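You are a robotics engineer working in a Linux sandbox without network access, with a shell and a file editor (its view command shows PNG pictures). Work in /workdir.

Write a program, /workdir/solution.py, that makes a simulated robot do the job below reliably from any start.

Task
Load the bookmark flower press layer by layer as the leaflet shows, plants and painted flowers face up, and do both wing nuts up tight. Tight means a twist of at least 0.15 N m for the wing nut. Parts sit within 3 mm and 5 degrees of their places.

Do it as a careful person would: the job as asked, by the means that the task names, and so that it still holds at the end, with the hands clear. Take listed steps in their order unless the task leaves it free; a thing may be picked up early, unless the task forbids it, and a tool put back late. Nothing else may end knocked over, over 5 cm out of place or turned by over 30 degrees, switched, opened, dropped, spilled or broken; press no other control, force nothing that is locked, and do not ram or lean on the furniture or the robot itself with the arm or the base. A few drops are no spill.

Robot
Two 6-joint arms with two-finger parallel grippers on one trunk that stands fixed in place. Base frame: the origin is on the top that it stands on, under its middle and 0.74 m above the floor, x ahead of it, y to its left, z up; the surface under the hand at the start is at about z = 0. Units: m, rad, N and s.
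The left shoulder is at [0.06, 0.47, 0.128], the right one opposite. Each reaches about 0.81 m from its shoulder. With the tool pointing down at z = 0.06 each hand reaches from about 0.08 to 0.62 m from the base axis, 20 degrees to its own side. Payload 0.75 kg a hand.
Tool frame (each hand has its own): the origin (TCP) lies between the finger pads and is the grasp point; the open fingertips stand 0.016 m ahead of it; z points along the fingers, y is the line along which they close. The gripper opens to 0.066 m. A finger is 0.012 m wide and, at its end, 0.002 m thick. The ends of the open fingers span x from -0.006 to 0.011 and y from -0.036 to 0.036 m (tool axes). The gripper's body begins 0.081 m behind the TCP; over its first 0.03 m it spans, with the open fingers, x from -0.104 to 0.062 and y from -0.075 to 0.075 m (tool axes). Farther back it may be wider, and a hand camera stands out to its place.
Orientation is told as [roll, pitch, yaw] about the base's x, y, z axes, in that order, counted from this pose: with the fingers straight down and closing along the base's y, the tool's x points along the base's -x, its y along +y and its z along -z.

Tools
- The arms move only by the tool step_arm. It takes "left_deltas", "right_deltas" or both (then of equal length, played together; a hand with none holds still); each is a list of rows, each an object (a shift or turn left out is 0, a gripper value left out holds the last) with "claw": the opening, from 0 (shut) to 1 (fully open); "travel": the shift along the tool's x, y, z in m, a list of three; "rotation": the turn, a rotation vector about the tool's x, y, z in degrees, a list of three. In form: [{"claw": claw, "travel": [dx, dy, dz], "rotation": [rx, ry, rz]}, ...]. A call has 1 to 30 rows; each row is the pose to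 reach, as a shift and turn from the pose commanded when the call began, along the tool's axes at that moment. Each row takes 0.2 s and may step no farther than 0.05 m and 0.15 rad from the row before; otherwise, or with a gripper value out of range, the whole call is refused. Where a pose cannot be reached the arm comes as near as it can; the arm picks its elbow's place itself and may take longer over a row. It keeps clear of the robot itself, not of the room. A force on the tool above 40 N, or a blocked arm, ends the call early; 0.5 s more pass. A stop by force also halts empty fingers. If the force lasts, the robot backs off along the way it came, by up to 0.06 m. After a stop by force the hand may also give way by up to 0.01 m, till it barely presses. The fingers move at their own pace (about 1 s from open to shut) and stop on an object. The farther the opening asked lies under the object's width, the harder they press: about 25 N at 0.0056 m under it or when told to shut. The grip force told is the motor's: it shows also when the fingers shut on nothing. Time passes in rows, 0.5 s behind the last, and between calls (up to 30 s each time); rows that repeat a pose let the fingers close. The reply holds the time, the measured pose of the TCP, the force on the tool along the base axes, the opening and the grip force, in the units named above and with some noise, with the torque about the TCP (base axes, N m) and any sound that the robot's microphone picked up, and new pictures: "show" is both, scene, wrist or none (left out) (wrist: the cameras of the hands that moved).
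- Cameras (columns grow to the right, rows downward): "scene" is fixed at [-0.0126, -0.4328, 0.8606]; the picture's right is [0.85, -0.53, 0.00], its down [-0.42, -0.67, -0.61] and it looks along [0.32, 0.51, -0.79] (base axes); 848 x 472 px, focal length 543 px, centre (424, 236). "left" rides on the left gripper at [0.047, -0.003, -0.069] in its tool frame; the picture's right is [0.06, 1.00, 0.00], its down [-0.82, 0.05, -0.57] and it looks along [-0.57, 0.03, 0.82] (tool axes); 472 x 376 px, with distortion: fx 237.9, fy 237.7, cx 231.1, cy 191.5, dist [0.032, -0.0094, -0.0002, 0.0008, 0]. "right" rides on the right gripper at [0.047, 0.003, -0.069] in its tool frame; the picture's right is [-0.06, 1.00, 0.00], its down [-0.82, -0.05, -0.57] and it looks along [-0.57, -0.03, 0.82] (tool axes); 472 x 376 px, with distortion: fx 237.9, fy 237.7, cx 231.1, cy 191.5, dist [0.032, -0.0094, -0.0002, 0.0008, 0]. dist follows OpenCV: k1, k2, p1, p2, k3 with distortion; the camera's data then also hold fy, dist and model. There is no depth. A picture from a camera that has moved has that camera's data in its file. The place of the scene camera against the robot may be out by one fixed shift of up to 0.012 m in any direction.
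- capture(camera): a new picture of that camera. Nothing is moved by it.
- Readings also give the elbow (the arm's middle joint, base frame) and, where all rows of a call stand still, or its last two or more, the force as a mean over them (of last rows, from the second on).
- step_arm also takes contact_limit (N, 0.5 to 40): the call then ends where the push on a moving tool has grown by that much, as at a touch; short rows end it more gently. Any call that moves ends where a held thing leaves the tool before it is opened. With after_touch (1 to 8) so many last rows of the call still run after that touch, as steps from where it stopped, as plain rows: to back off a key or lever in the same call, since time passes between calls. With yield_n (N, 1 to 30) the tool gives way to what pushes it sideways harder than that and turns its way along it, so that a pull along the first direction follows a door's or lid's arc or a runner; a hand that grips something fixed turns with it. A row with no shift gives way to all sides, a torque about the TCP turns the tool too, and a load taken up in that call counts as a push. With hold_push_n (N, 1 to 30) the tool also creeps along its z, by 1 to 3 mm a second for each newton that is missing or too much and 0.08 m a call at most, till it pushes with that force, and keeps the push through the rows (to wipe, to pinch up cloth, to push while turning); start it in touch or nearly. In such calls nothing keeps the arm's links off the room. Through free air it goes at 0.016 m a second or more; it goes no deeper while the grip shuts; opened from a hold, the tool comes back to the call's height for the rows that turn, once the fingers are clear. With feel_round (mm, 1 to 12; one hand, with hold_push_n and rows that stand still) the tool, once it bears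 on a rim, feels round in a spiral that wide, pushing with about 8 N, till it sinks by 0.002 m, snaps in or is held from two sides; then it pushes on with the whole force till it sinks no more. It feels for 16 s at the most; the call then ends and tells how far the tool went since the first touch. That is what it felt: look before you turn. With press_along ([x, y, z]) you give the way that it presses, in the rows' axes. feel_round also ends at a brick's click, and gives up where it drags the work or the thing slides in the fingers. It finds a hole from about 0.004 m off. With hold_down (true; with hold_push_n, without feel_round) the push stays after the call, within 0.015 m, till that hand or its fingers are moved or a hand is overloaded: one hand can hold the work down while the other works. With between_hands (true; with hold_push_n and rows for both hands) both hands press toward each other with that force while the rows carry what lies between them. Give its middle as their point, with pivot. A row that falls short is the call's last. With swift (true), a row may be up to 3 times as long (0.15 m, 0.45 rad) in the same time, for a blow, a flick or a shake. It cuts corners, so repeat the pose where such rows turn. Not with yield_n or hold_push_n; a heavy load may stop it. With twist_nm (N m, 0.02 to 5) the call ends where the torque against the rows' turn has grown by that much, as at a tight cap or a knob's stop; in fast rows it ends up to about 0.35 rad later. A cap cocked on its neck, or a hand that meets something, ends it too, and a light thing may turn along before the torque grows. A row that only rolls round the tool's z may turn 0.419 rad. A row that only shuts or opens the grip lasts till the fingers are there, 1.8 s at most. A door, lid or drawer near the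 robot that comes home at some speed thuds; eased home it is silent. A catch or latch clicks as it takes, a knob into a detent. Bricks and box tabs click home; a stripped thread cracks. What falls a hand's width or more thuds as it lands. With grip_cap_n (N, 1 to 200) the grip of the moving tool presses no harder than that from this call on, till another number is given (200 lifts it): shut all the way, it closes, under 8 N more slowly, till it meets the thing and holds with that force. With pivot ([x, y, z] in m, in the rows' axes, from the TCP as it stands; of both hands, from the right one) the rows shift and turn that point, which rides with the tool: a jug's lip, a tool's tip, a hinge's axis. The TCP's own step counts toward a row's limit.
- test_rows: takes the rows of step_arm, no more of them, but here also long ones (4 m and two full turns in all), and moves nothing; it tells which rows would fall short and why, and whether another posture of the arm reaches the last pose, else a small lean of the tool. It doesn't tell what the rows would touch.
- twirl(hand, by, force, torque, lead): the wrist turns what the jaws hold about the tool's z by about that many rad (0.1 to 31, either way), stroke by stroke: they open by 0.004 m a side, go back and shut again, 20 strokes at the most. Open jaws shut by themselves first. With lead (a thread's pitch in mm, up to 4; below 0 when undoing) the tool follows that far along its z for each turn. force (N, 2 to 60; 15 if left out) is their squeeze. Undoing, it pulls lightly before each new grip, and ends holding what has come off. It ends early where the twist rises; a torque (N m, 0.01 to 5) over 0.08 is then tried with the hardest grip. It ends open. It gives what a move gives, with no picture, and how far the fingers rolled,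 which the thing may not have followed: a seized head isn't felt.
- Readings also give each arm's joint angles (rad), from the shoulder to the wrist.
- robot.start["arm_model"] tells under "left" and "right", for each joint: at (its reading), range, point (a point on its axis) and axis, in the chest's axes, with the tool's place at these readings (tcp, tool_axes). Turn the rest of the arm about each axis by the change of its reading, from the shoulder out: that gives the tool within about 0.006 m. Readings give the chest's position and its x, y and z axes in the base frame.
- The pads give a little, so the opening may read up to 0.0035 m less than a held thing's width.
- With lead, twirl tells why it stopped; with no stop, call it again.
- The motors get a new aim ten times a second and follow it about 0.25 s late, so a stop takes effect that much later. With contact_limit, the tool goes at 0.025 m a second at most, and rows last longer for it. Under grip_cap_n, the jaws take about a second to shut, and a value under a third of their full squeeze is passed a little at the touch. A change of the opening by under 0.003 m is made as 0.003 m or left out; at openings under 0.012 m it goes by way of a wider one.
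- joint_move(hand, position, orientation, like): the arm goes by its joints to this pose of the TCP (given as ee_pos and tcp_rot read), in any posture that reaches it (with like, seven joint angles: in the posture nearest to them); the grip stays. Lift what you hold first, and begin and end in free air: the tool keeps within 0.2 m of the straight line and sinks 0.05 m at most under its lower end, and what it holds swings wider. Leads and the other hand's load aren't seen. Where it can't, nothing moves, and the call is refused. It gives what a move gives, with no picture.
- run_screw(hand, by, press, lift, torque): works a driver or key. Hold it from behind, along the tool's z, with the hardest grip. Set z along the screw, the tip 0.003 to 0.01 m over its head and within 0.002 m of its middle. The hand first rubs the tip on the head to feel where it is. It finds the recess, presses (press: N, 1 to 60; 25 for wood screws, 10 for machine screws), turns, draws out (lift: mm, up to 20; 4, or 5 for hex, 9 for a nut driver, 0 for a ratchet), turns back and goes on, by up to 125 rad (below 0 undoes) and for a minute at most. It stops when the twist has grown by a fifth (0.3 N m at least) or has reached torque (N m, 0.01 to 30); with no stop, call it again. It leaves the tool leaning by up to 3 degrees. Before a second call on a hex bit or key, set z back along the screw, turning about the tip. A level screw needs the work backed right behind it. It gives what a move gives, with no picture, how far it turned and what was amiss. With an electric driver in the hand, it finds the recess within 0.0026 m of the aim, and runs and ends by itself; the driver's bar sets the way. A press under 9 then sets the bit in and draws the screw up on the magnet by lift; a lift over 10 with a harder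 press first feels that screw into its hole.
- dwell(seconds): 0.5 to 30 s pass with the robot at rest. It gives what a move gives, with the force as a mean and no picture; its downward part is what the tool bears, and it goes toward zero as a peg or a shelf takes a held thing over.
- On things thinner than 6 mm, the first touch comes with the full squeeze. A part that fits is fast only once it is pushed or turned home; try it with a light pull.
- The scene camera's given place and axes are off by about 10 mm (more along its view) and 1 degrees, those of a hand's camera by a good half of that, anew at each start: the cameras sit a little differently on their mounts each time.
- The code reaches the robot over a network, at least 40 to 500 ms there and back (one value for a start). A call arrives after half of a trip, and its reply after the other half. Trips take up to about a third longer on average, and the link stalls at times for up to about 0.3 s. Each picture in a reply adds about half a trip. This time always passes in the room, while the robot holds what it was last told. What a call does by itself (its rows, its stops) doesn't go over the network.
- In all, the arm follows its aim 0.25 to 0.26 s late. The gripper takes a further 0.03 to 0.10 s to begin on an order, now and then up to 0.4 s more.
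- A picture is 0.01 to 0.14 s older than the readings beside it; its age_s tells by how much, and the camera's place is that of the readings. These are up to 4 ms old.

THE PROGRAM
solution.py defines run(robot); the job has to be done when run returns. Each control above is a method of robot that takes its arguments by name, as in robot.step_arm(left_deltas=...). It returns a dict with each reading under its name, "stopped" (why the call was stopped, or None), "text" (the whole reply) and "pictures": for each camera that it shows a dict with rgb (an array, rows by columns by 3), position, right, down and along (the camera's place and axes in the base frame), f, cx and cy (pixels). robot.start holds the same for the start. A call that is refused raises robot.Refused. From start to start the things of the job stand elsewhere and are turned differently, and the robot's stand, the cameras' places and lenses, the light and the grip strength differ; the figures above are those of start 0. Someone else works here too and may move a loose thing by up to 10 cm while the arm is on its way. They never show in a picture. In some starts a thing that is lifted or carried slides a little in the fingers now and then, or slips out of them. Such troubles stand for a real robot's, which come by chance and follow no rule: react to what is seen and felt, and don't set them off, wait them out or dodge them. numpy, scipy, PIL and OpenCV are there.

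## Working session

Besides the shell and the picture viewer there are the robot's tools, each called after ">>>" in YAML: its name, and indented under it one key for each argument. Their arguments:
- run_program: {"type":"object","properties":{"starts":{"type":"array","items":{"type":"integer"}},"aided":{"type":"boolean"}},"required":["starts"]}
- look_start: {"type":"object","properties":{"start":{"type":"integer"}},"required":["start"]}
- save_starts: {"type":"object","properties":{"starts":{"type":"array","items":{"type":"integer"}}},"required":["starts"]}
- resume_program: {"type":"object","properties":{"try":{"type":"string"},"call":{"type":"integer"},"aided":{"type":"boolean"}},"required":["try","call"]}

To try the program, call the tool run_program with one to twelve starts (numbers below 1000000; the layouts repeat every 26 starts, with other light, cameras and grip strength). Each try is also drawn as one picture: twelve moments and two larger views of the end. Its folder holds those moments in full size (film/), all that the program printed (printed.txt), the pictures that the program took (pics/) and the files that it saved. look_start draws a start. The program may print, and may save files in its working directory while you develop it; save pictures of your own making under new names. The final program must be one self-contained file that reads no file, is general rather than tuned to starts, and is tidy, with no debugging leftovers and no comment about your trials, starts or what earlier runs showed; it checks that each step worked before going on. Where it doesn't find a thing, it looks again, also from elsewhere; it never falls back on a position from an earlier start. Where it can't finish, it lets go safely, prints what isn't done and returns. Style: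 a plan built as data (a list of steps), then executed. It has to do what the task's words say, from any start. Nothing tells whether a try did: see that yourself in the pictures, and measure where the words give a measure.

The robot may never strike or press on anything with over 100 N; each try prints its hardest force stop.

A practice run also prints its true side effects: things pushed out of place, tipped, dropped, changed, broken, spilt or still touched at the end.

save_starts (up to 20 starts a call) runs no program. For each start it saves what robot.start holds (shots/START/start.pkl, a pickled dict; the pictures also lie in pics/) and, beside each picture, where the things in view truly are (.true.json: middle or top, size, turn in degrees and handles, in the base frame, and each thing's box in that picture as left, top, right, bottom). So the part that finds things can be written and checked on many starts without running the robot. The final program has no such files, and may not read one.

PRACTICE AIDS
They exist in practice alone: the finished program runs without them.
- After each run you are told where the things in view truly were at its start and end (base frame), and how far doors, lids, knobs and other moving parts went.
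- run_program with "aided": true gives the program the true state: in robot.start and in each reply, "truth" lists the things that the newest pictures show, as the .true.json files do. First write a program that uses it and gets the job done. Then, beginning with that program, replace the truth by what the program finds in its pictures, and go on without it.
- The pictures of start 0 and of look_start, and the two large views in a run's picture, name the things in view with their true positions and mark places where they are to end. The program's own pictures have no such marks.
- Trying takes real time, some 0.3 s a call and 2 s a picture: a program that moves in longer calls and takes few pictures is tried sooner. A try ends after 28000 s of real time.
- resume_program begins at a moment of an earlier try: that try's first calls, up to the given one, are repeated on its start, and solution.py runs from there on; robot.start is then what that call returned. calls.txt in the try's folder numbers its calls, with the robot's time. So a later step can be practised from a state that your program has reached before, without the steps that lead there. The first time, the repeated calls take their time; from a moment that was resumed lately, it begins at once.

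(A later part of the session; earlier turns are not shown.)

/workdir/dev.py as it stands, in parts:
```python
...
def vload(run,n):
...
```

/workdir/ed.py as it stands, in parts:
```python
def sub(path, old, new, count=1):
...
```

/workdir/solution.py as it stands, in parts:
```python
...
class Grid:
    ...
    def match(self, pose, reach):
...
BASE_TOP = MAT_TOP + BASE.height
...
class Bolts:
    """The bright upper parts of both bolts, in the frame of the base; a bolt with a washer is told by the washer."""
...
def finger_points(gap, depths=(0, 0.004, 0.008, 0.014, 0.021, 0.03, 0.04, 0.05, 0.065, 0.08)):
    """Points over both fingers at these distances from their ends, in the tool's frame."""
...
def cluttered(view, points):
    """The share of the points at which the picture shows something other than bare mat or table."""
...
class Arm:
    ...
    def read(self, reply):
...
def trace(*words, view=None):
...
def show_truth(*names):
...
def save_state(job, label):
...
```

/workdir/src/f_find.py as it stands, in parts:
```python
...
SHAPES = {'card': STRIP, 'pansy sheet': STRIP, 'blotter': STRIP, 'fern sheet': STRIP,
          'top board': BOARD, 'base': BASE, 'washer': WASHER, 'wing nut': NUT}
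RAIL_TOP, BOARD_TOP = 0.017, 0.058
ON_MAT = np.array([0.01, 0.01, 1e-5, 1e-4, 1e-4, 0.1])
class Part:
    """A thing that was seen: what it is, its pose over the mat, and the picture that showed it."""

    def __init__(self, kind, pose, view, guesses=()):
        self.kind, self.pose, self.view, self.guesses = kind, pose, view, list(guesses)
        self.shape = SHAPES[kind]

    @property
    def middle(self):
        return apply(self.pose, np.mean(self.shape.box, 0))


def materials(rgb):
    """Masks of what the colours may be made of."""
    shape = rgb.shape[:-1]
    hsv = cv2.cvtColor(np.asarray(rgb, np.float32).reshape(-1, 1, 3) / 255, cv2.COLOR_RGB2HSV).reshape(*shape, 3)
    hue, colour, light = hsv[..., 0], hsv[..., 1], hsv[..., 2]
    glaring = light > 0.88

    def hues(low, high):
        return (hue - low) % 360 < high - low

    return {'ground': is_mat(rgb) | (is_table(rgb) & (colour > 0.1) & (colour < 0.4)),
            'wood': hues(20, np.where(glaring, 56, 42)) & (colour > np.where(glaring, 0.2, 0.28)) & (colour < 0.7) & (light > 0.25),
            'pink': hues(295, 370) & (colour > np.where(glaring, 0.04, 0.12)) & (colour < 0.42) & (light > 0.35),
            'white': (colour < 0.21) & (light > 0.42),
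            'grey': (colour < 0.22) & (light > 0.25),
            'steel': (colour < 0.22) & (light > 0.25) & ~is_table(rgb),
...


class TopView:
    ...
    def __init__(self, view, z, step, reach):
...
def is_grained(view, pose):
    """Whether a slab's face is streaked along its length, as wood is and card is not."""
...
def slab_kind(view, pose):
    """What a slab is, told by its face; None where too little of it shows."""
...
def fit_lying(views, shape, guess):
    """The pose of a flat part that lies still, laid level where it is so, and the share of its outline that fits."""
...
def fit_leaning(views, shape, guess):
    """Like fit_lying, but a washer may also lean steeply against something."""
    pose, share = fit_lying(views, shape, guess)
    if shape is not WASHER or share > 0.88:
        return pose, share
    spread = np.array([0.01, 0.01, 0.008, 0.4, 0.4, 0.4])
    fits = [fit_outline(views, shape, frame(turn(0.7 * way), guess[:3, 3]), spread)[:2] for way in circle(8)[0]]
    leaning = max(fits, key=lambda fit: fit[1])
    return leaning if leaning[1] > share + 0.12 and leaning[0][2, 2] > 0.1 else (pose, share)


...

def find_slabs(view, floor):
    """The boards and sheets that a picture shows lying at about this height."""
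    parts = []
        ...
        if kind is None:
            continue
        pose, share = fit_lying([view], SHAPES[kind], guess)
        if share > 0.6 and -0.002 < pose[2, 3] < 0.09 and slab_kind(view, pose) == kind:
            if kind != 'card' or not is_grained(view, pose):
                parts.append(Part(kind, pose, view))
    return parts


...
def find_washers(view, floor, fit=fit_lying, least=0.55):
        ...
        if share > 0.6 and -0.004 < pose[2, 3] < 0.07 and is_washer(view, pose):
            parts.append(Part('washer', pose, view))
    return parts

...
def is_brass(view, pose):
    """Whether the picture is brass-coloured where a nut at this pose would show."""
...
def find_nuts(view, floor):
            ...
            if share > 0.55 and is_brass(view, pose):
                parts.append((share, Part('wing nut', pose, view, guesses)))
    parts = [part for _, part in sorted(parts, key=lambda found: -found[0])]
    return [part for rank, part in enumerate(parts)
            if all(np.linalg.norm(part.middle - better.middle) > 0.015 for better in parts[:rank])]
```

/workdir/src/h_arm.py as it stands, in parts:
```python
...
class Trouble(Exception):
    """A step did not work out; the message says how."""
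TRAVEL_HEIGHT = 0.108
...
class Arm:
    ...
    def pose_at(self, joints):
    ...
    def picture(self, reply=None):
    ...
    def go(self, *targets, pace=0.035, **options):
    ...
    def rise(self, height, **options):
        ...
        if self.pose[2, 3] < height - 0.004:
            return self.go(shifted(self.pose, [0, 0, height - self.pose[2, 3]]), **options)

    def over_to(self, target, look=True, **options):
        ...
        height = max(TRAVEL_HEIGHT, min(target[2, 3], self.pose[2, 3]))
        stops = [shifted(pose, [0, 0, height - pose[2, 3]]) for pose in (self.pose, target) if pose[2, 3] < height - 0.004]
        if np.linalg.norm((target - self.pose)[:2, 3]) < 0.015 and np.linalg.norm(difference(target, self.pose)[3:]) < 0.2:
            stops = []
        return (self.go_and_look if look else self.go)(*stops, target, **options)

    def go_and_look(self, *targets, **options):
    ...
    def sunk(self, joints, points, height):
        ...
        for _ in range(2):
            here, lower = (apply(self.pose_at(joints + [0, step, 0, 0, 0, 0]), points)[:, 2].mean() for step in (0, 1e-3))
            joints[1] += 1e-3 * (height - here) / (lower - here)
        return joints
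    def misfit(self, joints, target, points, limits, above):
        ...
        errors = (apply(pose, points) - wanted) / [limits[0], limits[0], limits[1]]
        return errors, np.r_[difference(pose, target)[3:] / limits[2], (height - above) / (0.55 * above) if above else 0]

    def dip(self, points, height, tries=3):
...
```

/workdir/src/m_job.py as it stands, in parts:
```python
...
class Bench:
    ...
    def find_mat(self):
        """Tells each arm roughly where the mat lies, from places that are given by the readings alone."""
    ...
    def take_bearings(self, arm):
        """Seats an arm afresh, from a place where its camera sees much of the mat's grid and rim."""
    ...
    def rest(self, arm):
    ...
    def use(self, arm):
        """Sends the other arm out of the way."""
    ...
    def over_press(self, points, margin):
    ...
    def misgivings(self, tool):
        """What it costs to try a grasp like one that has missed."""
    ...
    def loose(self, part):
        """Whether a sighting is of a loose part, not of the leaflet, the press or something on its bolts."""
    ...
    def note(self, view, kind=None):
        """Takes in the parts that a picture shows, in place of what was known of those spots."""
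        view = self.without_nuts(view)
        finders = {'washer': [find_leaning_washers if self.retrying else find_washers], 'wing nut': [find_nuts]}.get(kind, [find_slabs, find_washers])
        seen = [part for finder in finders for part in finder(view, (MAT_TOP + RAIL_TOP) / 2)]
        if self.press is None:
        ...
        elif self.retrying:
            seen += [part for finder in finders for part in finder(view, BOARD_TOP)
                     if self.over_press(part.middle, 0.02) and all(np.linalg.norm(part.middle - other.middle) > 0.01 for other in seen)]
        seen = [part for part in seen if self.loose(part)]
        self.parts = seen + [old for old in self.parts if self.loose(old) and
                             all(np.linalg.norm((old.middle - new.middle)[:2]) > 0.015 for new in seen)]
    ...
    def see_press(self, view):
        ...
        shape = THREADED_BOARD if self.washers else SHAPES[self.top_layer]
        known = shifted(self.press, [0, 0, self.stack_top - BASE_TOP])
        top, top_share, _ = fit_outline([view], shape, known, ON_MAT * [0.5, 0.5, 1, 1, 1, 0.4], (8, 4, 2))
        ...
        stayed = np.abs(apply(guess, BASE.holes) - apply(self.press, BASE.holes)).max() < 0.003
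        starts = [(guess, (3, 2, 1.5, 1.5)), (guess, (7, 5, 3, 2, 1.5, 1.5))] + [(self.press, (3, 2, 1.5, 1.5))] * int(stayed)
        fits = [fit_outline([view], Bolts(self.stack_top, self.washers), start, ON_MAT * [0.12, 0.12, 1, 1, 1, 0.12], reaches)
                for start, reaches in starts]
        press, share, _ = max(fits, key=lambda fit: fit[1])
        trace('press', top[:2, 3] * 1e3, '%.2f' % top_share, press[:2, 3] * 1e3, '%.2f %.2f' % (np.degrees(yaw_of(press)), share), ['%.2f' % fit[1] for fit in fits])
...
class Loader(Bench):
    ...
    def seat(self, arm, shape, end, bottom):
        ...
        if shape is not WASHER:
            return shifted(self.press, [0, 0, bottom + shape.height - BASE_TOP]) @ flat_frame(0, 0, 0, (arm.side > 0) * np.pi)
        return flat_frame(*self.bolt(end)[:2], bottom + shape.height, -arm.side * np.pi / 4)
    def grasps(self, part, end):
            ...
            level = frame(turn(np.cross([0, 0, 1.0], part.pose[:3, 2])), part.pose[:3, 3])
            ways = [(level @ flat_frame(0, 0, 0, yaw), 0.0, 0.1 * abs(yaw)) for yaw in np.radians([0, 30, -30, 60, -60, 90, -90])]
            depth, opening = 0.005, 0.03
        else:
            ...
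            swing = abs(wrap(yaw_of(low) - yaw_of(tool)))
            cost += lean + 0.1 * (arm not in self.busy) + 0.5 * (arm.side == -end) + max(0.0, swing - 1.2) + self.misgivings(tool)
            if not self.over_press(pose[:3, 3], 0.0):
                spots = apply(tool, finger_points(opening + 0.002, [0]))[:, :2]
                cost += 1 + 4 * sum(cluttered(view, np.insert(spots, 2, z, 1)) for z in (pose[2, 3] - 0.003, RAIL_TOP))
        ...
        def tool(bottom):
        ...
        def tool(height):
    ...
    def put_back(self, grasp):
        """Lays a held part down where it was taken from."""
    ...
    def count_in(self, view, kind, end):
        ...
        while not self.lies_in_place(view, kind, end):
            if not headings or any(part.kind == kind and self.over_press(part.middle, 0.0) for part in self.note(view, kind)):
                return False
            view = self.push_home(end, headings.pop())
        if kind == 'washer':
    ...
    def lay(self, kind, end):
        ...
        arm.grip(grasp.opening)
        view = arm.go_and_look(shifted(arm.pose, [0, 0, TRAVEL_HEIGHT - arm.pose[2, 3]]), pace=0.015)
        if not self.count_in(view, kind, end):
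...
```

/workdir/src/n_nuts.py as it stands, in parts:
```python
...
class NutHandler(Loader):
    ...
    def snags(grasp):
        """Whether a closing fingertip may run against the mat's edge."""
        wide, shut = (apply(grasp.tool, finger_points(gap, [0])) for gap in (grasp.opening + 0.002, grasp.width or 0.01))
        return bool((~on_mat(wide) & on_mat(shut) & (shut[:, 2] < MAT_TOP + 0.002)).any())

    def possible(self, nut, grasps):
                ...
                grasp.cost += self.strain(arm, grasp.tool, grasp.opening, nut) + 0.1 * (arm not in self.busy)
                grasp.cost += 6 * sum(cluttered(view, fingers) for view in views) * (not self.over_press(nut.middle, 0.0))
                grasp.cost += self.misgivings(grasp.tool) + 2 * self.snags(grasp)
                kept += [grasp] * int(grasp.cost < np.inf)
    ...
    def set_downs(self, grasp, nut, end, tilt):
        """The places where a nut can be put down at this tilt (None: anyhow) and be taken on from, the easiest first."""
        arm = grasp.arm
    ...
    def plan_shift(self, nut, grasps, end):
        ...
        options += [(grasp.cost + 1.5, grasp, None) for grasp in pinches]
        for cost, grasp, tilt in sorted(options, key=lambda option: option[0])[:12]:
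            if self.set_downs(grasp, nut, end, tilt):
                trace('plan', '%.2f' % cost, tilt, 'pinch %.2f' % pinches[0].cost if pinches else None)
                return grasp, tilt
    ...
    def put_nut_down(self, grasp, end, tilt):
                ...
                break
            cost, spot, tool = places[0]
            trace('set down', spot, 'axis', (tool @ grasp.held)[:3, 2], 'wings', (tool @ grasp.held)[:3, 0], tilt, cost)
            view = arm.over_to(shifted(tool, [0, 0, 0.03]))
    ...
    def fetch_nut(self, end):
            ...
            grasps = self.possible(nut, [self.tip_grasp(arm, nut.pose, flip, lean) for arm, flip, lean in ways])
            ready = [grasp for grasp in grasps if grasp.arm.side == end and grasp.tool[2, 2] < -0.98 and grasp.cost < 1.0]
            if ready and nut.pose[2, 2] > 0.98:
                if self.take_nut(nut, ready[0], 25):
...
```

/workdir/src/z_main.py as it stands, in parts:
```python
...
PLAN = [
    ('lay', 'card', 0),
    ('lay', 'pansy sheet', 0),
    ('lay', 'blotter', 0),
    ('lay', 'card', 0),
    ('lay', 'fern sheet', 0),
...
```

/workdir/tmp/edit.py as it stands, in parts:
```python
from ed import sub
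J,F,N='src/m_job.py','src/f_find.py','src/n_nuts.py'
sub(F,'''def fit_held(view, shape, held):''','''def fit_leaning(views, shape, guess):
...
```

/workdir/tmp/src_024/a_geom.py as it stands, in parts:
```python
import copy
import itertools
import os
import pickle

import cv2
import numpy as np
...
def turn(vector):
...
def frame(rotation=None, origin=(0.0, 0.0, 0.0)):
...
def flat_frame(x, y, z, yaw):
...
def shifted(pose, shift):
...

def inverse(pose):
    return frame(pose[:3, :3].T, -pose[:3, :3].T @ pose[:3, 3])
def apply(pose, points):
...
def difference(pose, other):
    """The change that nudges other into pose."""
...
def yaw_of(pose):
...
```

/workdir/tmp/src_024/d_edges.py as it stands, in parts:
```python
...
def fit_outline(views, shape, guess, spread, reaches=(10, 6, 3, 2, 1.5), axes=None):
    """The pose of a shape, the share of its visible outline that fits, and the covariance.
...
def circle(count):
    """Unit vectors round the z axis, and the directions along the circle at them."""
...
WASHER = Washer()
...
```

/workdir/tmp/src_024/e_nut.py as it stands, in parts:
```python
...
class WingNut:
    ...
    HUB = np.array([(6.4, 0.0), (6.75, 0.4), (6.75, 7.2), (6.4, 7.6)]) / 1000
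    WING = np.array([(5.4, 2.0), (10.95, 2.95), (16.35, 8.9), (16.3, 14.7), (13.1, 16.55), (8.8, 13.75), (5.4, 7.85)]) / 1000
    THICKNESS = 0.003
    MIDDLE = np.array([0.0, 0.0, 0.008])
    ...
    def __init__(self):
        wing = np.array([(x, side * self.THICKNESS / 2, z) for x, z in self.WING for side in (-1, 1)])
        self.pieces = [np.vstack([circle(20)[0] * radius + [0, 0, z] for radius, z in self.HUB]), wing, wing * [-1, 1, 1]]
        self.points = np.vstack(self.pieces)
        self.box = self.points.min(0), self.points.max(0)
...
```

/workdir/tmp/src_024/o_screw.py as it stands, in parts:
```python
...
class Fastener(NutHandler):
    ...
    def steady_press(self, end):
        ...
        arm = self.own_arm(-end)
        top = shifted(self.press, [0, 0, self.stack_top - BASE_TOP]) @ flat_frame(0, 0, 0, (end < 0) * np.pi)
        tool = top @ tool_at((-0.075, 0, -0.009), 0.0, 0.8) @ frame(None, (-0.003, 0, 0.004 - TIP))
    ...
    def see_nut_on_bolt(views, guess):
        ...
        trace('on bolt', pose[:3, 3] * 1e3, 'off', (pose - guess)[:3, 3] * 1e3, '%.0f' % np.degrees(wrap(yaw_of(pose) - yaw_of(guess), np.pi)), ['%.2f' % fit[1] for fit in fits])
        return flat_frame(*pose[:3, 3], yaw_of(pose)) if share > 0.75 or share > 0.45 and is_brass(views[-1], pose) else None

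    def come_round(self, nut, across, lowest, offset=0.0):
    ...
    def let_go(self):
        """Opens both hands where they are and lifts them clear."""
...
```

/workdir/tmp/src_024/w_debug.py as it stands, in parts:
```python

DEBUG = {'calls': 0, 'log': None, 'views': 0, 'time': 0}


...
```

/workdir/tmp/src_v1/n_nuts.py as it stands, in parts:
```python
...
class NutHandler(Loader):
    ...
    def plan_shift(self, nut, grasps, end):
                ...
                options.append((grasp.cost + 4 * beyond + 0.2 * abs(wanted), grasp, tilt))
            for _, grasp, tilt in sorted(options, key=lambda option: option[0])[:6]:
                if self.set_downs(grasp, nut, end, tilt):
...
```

```bash
cd /workdir && cp -r src tmp/src_025 && cat > e1.py <<'E'
from ed import sub
f='src/f_find.py'
sub(f,'''    """Like fit_lying, but a washer may also lean steeply against something."""
    pose, share = fit_lying(views, shape, guess)
    if shape is not WASHER or share > 0.88:
        return pose, share
    spread = np.array([0.01, 0.01, 0.008, 0.4, 0.4, 0.4])
    fits = [fit_outline(views, shape, frame(turn(0.7 * way), guess[:3, 3]), spread)[:2] for way in circle(8)[0]]
    leaning = max(fits, key=lambda fit: fit[1])
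    return leaning if leaning[1] > share + 0.12 and leaning[0][2, 2] > 0.1 else (pose, share)
''','''    """Like fit_lying, but the part may also lean steeply against something."""
    pose, share = fit_lying(views, shape, guess)
    if share > 0.88:
        return pose, share
    if shape is WASHER:
        spread, reaches = np.array([0.01, 0.01, 0.008, 0.4, 0.4, 0.4]), (10, 6, 3, 2, 1.5)
        starts = [frame(turn(0.7 * way), guess[:3, 3]) for way in circle(8)[0]]
    else:
        spread, reaches = np.array([0.02, 0.02, 0.02, 0.3, 0.15, 0.15]), (24, 16, 10, 6, 3, 2, 1.5)
        starts = [guess @ frame(turn([roll, pitch, 0])) for roll in (0, 0.5, -0.5) for pitch in (0, 0.2, -0.2)]
    fits = [fit_outline(views, shape, start, spread, reaches, guess)[:2] for start in starts]
    leaning = max(fits, key=lambda fit: fit[1])
    return leaning if leaning[1] > share + 0.12 and leaning[0][2, 2] > 0.1 else (pose, share)
''')
sub(f,'''    def __init__(self, kind, pose, view, guesses=()):
        self.kind, self.pose, self.view, self.guesses = kind, pose, view, list(guesses)
        self.shape = SHAPES[kind]

    @property
    def middle(self):
        return apply(self.pose, np.mean(self.shape.box, 0))
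''','''    def __init__(self, kind, pose, share, view, guesses=()):
        self.kind, self.shape, self.pose, self.share = kind, SHAPES[kind], pose, share
        self.view, self.guesses = view, list(guesses)

    @property
    def middle(self):
        return apply(self.pose, np.mean(self.shape.box, 0))


def distinct(parts):
    """The parts, without those that are only a poorer fit of another."""
    parts = sorted(parts, key=lambda part: -part.share)
    return [part for rank, part in enumerate(parts)
            if all(np.linalg.norm(part.middle - better.middle) > 0.015 for better in parts[:rank])]
''')
sub(f,'''    """A thing that was seen: what it is, its pose over the mat, and the picture that showed it."""
''','''    """A thing that was seen: what it is, its pose over the mat, the share of its outline that fits, and the picture."""
''')
sub(f,'''def find_slabs(view, floor):
''','''def find_slabs(view, floor, fit=fit_lying):
''')
sub(f,'''        pose, share = fit_lying([view], SHAPES[kind], guess)
        if share > 0.6 and -0.002 < pose[2, 3] < 0.09 and slab_kind(view, pose) == kind:
            if kind != 'card' or not is_grained(view, pose):
                parts.append(Part(kind, pose, view))
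    return parts
''','''        pose, share = fit([view], SHAPES[kind], guess)
        if share > 0.6 and -0.002 < pose[2, 3] < 0.09 and slab_kind(view, pose) == kind:
            if kind != 'card' or not is_grained(view, pose):
                parts.append(Part(kind, pose, share, view))
    return distinct(parts)


def find_leaning_slabs(view, floor):
    return distinct(find_slabs(view, floor, fit_leaning) + find_slabs(view, floor + 0.02, fit_leaning))
''')
sub(f,"parts.append(Part('washer', pose, view))","parts.append(Part('washer', pose, share, view))")
sub(f,'''                parts.append((share, Part('wing nut', pose, view, guesses)))
    parts = [part for _, part in sorted(parts, key=lambda found: -found[0])]
    return [part for rank, part in enumerate(parts)
            if all(np.linalg.norm(part.middle - better.middle) > 0.015 for better in parts[:rank])]
''','''                parts.append(Part('wing nut', pose, share, view, guesses))
    return distinct(parts)
''')
m='src/m_job.py'
sub(m,'''        finders = {'washer': [find_leaning_washers if self.retrying else find_washers], 'wing nut': [find_nuts]}.get(kind, [find_slabs, find_washers])
        seen''','''        if kind == 'wing nut':
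            finders = [find_nuts]
        elif kind == 'washer':
            finders = [find_leaning_washers if self.retrying else find_washers]
        else:
            finders = [find_leaning_slabs if self.retrying else find_slabs, find_washers]
        seen''')
sub(m,'''            seen += [part for finder in finders for part in finder(view, BOARD_TOP)
                     if self.over_press(part.middle, 0.02) and all(np.linalg.norm(part.middle - other.middle) > 0.01 for other in seen)]
        seen = [part for part in seen if self.loose(part)]
''','''            seen += [part for finder in finders for part in finder(view, BOARD_TOP)
                     if self.over_press(part.middle, 0.02)]
        seen = distinct([part for part in seen if self.loose(part)])
''')
E
python e1.py && cat > t22.py <<'E'
from dev import *
import time
for run,ns,kind in (('025_start45',(55,56,59),'card'),('025_start2',(69,70,72),'fern sheet'),('025_start20',(58,61,62),'card')):
    for i in ns:
        v=vload('runs/'+run,i); t=time.time()
        ps=find_leaning_slabs(v,0.0125)
        print(run,i,'%.1fs'%(time.time()-t),[(p.kind,np.round(p.pose[:3,3]*1e3).tolist(),'tilt %.0f'%np.degrees(np.arccos(min(1,p.pose[2,2]))),'%.2f'%p.share) for p in ps])
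E
python t22.py
```

```text
025_start45 55 4.8s [('fern sheet', [-6.0, 255.0, 21.0], 'tilt 0', '1.00'), ('blotter', [-16.0, -1.0, 37.0], 'tilt 1', '0.93'), ('card', [-71.0, -8.0, 22.0], 'tilt 8', '0.83')]
025_start45 56 2.8s [('blotter', [-100.0, -254.0, 21.0], 'tilt 0', '0.96'), ('blotter', [-14.0, 0.0, 34.0], 'tilt 1', '0.88')]
025_start45 59 2.5s [('blotter', [-100.0, -255.0, 21.0], 'tilt 0', '0.95'), ('blotter', [-14.0, 0.0, 34.0], 'tilt 1', '0.88')]
025_start2 69 2.9s [('top board', [66.0, -45.0, 20.0], 'tilt 0', '1.00'), ('blotter', [-100.0, -255.0, 21.0], 'tilt 0', '1.00'), ('fern sheet', [-41.0, 166.0, 31.0], 'tilt 10', '1.00'), ('card', [-17.0, 2.0, 42.0], 'tilt 1', '0.85')]
025_start2 70 3.2s [('fern sheet', [-41.0, 166.0, 30.0], 'tilt 10', '1.00'), ('top board', [66.0, -45.0, 20.0], 'tilt 0', '0.96'), ('card', [-16.0, 2.0, 39.0], 'tilt 1', '0.84')]
025_start2 72 3.5s [('fern sheet', [-41.0, 166.0, 30.0], 'tilt 10', '1.00'), ('top board', [66.0, -44.0, 20.0], 'tilt 0', '0.95'), ('card', [-16.0, 3.0, 40.0], 'tilt 0', '0.84')]
025_start20 58 3.8s [('fern sheet', [-10.0, 255.0, 21.0], 'tilt 0', '1.00'), ('card', [-56.0, -87.0, 30.0], 'tilt 40', '0.93'), ('blotter', [-14.0, -1.0, 34.0], 'tilt 0', '0.84')]
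025_start20 61 2.8s [('fern sheet', [-9.0, 255.0, 21.0], 'tilt 0', '1.00'), ('card', [-54.0, -90.0, 26.0], 'tilt 39', '0.99')]
025_start20 62 2.6s [('card', [-55.0, -88.0, 31.0], 'tilt 40', '0.87'), ('blotter', [-14.0, -1.0, 35.0], 'tilt 0', '0.86')]
```

```bash
cd /workdir && cat > e2.py <<'E'
from ed import sub
sub('src/a_geom.py','''import copy
import itertools
import os
import pickle
''','''"""Loads the bookmark flower press and does its wing nuts up.

The hand cameras use the grid of the cutting mat as a ruler, so all poses are in the mat's frame. Parts are
found by colour and measured by fitting their outlines: where they lie, in the fingers, and on the press.
The steps are listed in PLAN, at the end of this file; each is checked, and taken up again after a mishap.
"""

import copy
import itertools
''')
sub('src/w_debug.py','''
DEBUG = {''','''import os
import pickle

DEBUG = {''')
E
python e2.py
cat > final.py <<'E'
import glob,re,ast,sys
text=''.join(open(f).read() for f in sorted(glob.glob('/workdir/src/[a-v]_*.py'))+['/workdir/src/z_main.py'])
lines=[l for l in text.split('\n') if not re.match(r'\s*(trace|record|trace_joints|show_truth|save_state)\(',l)]
text='\n'.join(lines)
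out=sys.argv[1] if len(sys.argv)>1 else '/workdir/solution.py'
open(out,'w').write(text)
tree=ast.parse(text)
for n,l in enumerate(lines,1):
    if len(l)>120: print('long',n,l.strip()[:90])
for fn in ast.walk(tree):
    if isinstance(fn,ast.FunctionDef):
        st={n.id for n in ast.walk(fn) if isinstance(n,ast.Name) and isinstance(n.ctx,ast.Store)}|{a.arg for a in fn.args.args}
        ld={n.id for n in ast.walk(fn) if isinstance(n,ast.Name) and isinstance(n.ctx,ast.Load)}
        if st-ld-{'_','self'}: print('unused in',fn.name,st-ld-{'_','self'})
used={n.id for n in ast.walk(tree) if isinstance(n,ast.Name) and isinstance(n.ctx,ast.Load)}|{n.attr for n in ast.walk(tree) if isinstance(n,ast.Attribute) and isinstance(n.ctx,ast.Load)}
for n in ast.walk(tree):
    if isinstance(n,(ast.FunctionDef,ast.ClassDef)) and n.name not in used and not n.name.startswith('__'): print('never used',n.name)
    if isinstance(n,ast.Attribute) and isinstance(n.ctx,ast.Store) and n.attr not in used: print('attr never read',n.attr)
    if isinstance(n,(ast.Module,ast.ClassDef)):
        for s in n.body:
            if isinstance(s,ast.Assign):
                for t in ast.walk(s):
                    if isinstance(t,ast.Name) and isinstance(t.ctx,ast.Store) and t.id not in used: print('const never read',t.id)
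import builtins
defined={n.id for n in ast.walk(tree) if isinstance(n,ast.Name) and isinstance(n.ctx,ast.Store)}|{n.name for n in ast.walk(tree) if isinstance(n,(ast.FunctionDef,ast.ClassDef,ast.ExceptHandler))}|{a.arg for a in ast.walk(tree) if isinstance(a,ast.arg)}|{(a.asname or a.name) for a in ast.walk(tree) if isinstance(a,ast.alias)}|set(dir(builtins))
print('undefined',{n.id for n in ast.walk(tree) if isinstance(n,ast.Name)}-defined, len(lines),'lines')
E
python final.py tmp/final.py
```

```text
long 684 WING = np.array([(5.4, 2.0), (10.95, 2.95), (16.35, 8.9), (16.3, 14.7), (13.1, 16.55), (8.
long 693 self.pieces = [np.vstack([circle(20)[0] * radius + [0, 0, z] for radius, z in self.HUB]), 
long 822 'wood': hues(20, np.where(glaring, 56, 42)) & (colour > np.where(glaring, 0.2, 0.28)) & (c
long 1376 stops = [shifted(pose, [0, 0, height - pose[2, 3]]) for pose in (self.pose, target) if pos
long 1377 if np.linalg.norm((target - self.pose)[:2, 3]) < 0.015 and np.linalg.norm(difference(targe
long 1416 here, lower = (apply(self.pose_at(joints + [0, step, 0, 0, 0, 0]), points)[:, 2].mean() fo
long 1428 return errors, np.r_[difference(pose, target)[3:] / limits[2], (height - above) / (0.55 * 
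long 1707 starts = [(guess, (3, 2, 1.5, 1.5)), (guess, (7, 5, 3, 2, 1.5, 1.5))] + [(self.press, (3, 
long 1708 fits = [fit_outline([view], Bolts(self.stack_top, self.washers), start, ON_MAT * [0.12, 0.
long 1755 return shifted(self.press, [0, 0, bottom + shape.height - BASE_TOP]) @ flat_frame(0, 0, 0,
long 1768 ways = [(level @ flat_frame(0, 0, 0, yaw), 0.0, 0.1 * abs(yaw)) for yaw in np.radians([0, 
long 1785 cost += lean + 0.1 * (arm not in self.busy) + 0.5 * (arm.side == -end) + max(0.0, swing - 
long 1954 if not headings or any(part.kind == kind and self.over_press(part.middle, 0.0) for part in
long 2057 wide, shut = (apply(grasp.tool, finger_points(gap, [0])) for gap in (grasp.opening + 0.002
long 2070 grasp.cost += 6 * sum(cluttered(view, fingers) for view in views) * (not self.over_press(n
long 2087 """The places where a nut can be put down at this tilt (None: anyhow) and be taken on from
long 2185 ready = [grasp for grasp in grasps if grasp.arm.side == end and grasp.tool[2, 2] < -0.98 a
long 2301 return flat_frame(*pose[:3, 3], yaw_of(pose)) if share > 0.75 or share > 0.45 and is_brass
unused in plan_shift {'cost'}
unused in put_nut_down {'cost'}
never used lay
never used fasten
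undefined set() 2509 lines
```

```bash
cd /workdir && cat > e3.py <<'E'
from ed import sub
sub('src/e_nut.py','''    WING = np.array([(5.4, 2.0), (10.95, 2.95), (16.35, 8.9), (16.3, 14.7), (13.1, 16.55), (8.8, 13.75), (5.4, 7.85)]) / 1000
''','''    WING = np.array([(5.4, 2.0), (10.95, 2.95), (16.35, 8.9), (16.3, 14.7),
                     (13.1, 16.55), (8.8, 13.75), (5.4, 7.85)]) / 1000
''')
sub('src/e_nut.py','''        self.pieces = [np.vstack([circle(20)[0] * radius + [0, 0, z] for radius, z in self.HUB]), wing, wing * [-1, 1, 1]]
''','''        hub = np.vstack([circle(20)[0] * radius + [0, 0, z] for radius, z in self.HUB])
        self.pieces = [hub, wing, wing * [-1, 1, 1]]
''')
sub('src/f_find.py','''            'wood': hues(20, np.where(glaring, 56, 42)) & (colour > np.where(glaring, 0.2, 0.28)) & (colour < 0.7) & (light > 0.25),
''','''            'wood': (hues(20, np.where(glaring, 56, 42)) & (colour > np.where(glaring, 0.2, 0.28))
                     & (colour < 0.7) & (light > 0.25)),
''')
h='src/h_arm.py'
sub(h,'''        stops = [shifted(pose, [0, 0, height - pose[2, 3]]) for pose in (self.pose, target) if pose[2, 3] < height - 0.004]
        if np.linalg.norm((target - self.pose)[:2, 3]) < 0.015 and np.linalg.norm(difference(target, self.pose)[3:]) < 0.2:
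            stops = []
''','''        way = difference(target, self.pose)
        aside = np.linalg.norm(way[:2]) >= 0.015 or np.linalg.norm(way[3:]) >= 0.2
        stops = [raised(pose, height) for pose in (self.pose, target) if aside and pose[2, 3] < height - 0.004]
''')
sub(h,"return self.go(shifted(self.pose, [0, 0, height - self.pose[2, 3]]), **options)","self.go(raised(self.pose, height), **options)")
sub('src/a_geom.py','''def inverse(pose):''','''def raised(pose, height):
    return frame(pose[:3, :3], (*pose[:2, 3], height))


def inverse(pose):''')
sub(h,'''            here, lower = (apply(self.pose_at(joints + [0, step, 0, 0, 0, 0]), points)[:, 2].mean() for step in (0, 1e-3))
''','''            here, lower = (apply(self.pose_at(joints + [0, step, 0, 0, 0, 0]), points)[:, 2].mean()
                           for step in (0, 1e-3))
''')
sub(h,'''        return errors, np.r_[difference(pose, target)[3:] / limits[2], (height - above) / (0.55 * above) if above else 0]
''','''        hover = (height - above) / (0.55 * above) if above else 0.0
        return errors, np.r_[difference(pose, target)[3:] / limits[2], hover]
''')
m='src/m_job.py'
sub(m,'''        starts = [(guess, (3, 2, 1.5, 1.5)), (guess, (7, 5, 3, 2, 1.5, 1.5))] + [(self.press, (3, 2, 1.5, 1.5))] * int(stayed)
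        fits = [fit_outline([view], Bolts(self.stack_top, self.washers), start, ON_MAT * [0.12, 0.12, 1, 1, 1, 0.12], reaches)
                for start, reaches in starts]
''','''        near, far = (3, 2, 1.5, 1.5), (7, 5, 3, 2, 1.5, 1.5)
        starts = [(guess, near), (guess, far)] + [(self.press, near)] * int(stayed)
        bolts, spread = Bolts(self.stack_top, self.washers), ON_MAT * [0.12, 0.12, 1, 1, 1, 0.12]
        fits = [fit_outline([view], bolts, start, spread, reaches) for start, reaches in starts]
''')
sub(m,"known = shifted(self.press, [0, 0, self.stack_top - BASE_TOP])","known = raised(self.press, self.stack_top)")
sub(m,"return shifted(self.press, [0, 0, bottom + shape.height - BASE_TOP]) @ flat_frame(0, 0, 0, (arm.side > 0) * np.pi)","return raised(self.press, bottom + shape.height) @ flat_frame(0, 0, 0, (arm.side > 0) * np.pi)")
sub(m,'''            ways = [(level @ flat_frame(0, 0, 0, yaw), 0.0, 0.1 * abs(yaw)) for yaw in np.radians([0, 30, -30, 60, -60, 90, -90])]
''','''            ways = [(level @ flat_frame(0, 0, 0, yaw), 0.0, 0.1 * abs(yaw))
                    for yaw in np.radians([0, 30, -30, 60, -60, 90, -90])]
''')
sub(m,'''            cost += lean + 0.1 * (arm not in self.busy) + 0.5 * (arm.side == -end) + max(0.0, swing - 1.2) + self.misgivings(tool)
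''','''            cost += lean + 0.1 * (arm not in self.busy) + 0.5 * (arm.side == -end) + max(0.0, swing - 1.2)
            cost += self.misgivings(tool)
''')
sub(m,'''            if not headings or any(part.kind == kind and self.over_press(part.middle, 0.0) for part in self.note(view, kind)):
                return False
''','''            if not headings or any(self.over_press(part.middle, 0.0) for part in self.note(view, kind)):
                return False
''')
sub(m,"arm.go_and_look(shifted(arm.pose, [0, 0, TRAVEL_HEIGHT - arm.pose[2, 3]]), pace=0.015)","arm.go_and_look(raised(arm.pose, TRAVEL_HEIGHT), pace=0.015)")
n='src/n_nuts.py'
sub(n,'''        wide, shut = (apply(grasp.tool, finger_points(gap, [0])) for gap in (grasp.opening + 0.002, grasp.width or 0.01))
''','''        wide = apply(grasp.tool, finger_points(grasp.opening + 0.002, [0]))
        shut = apply(grasp.tool, finger_points(grasp.width or 0.01, [0]))
''')
sub(n,'''                grasp.cost += 6 * sum(cluttered(view, fingers) for view in views) * (not self.over_press(nut.middle, 0.0))
''','''                if not self.over_press(nut.middle, 0.0):
                    grasp.cost += 6 * sum(cluttered(view, fingers) for view in views)
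''')
sub(n,'''"""The places where a nut can be put down at this tilt (None: anyhow) and be taken on from, the easiest first."""''','''"""Where a nut can be put down at this tilt (None: anyhow) and be taken on from, the easiest place first."""''')
sub(n,'''            ready = [grasp for grasp in grasps if grasp.arm.side == end and grasp.tool[2, 2] < -0.98 and grasp.cost < 1.0]
''','''            ready = [grasp for grasp in grasps
                     if grasp.arm.side == end and grasp.tool[2, 2] < -0.98 and grasp.cost < 1.0]
''')
sub(n,"for cost, grasp, tilt in sorted(options","for _, grasp, tilt in sorted(options")
sub(n,"trace('plan', '%.2f' % cost, tilt,","trace('plan', '%.2f' % _, tilt,")
sub(n,"cost, spot, tool = places[0]","_, spot, tool = places[0]")
sub(n,"(tool @ grasp.held)[:3, 0], tilt, cost)","(tool @ grasp.held)[:3, 0], tilt, _)")
o='src/o_screw.py'
sub(o,'''        return flat_frame(*pose[:3, 3], yaw_of(pose)) if share > 0.75 or share > 0.45 and is_brass(views[-1], pose) else None
''','''        if share > 0.75 or (share > 0.45 and is_brass(views[-1], pose)):
            return flat_frame(*pose[:3, 3], yaw_of(pose))
        return None
''')
sub(o,"top = shifted(self.press, [0, 0, self.stack_top - BASE_TOP]) @","top = raised(self.press, self.stack_top) @")
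E
python e3.py && cat > src/z_main.py <<'E'


# ---------------------------------------------------------------- the job

RIGHT, BOTH, LEFT = -1, 0, 1
BOLTS = {RIGHT: 'the right bolt', BOTH: 'both bolts', LEFT: 'the left bolt'}

PLAN = [
    ('lay', 'card', BOTH),
    ('lay', 'pansy sheet', BOTH),
    ('lay', 'blotter', BOTH),
    ('lay', 'card', BOTH),
    ('lay', 'fern sheet', BOTH),
    ('lay', 'blotter', BOTH),
    ('lay', 'top board', BOTH),
    ('lay', 'washer', RIGHT),
    ('lay', 'washer', LEFT),
    ('fasten', 'wing nut', RIGHT),
    ('fasten', 'wing nut', LEFT),
]

MISHAPS = (Trouble, ValueError, cv2.error)


class Job(Fastener):
    """Carries the steps out, and takes a step up again after a mishap."""

    TRIES = 10

    def free_hands(self):
        """Puts down what is still held, then opens the hands and lifts them."""
        grasp, self.carried = self.carried, None
        if grasp is not None and grasp.holds:
            self.put_back(grasp)
        self.let_go()

    def get_ready(self):
        self.find_mat()
        for arm in self.arms:
            self.take_bearings(arm)

    def carry_out(self, action, kind, end):
        self.missed = []
        for attempt in range(self.TRIES):
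            try:
                self.retrying = attempt > 0
                if self.retrying:
                    self.free_hands()
                for arm in self.arms:
                    if arm.lost or attempt % 4 == 3:
                        self.use(arm)
                        self.take_bearings(arm)
                getattr(self, action)(kind, end)
                return
            except MISHAPS as trouble:
                trace('TROUBLE', trouble, '' if isinstance(trouble, Trouble) else __import__('traceback').format_exc())
                show_truth('')
                print(f'Trouble with the {kind}: {trouble}.')
        raise Trouble(f'the {kind} did not go into its place')

    def finish(self):
        """Leaves the hands open and clear of the work."""
        self.free_hands()
        for arm in self.arms:
            if arm.mount is not None:
                self.rest(arm)


def run(robot):
    job, steps = Job(robot), list(PLAN)
    try:
        job.get_ready()
        while steps:
            trace('=== STEP', steps[0])
            job.carry_out(*steps[0])
            show_truth('press', steps[0][1])
            steps.pop(0)
            save_state(job, len(PLAN) - len(steps))
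        print('The press is loaded and both wing nuts are tight.')
    except MISHAPS as trouble:
        print(f'Stopped: {trouble}. Not done:')
        for action, kind, end in steps:
            print(f'- {action} the {kind} on {BOLTS[end]}')
    try:
        job.finish()
    except MISHAPS as trouble:
        print(f'The hands may not be clear: {trouble}.')
E
python final.py && python -c "import solution" && grep -n "trace\|DEBUG\|pickle\|os\.\|truth" solution.py
```

```text
never used lay
never used fasten
undefined set() 2540 lines
```

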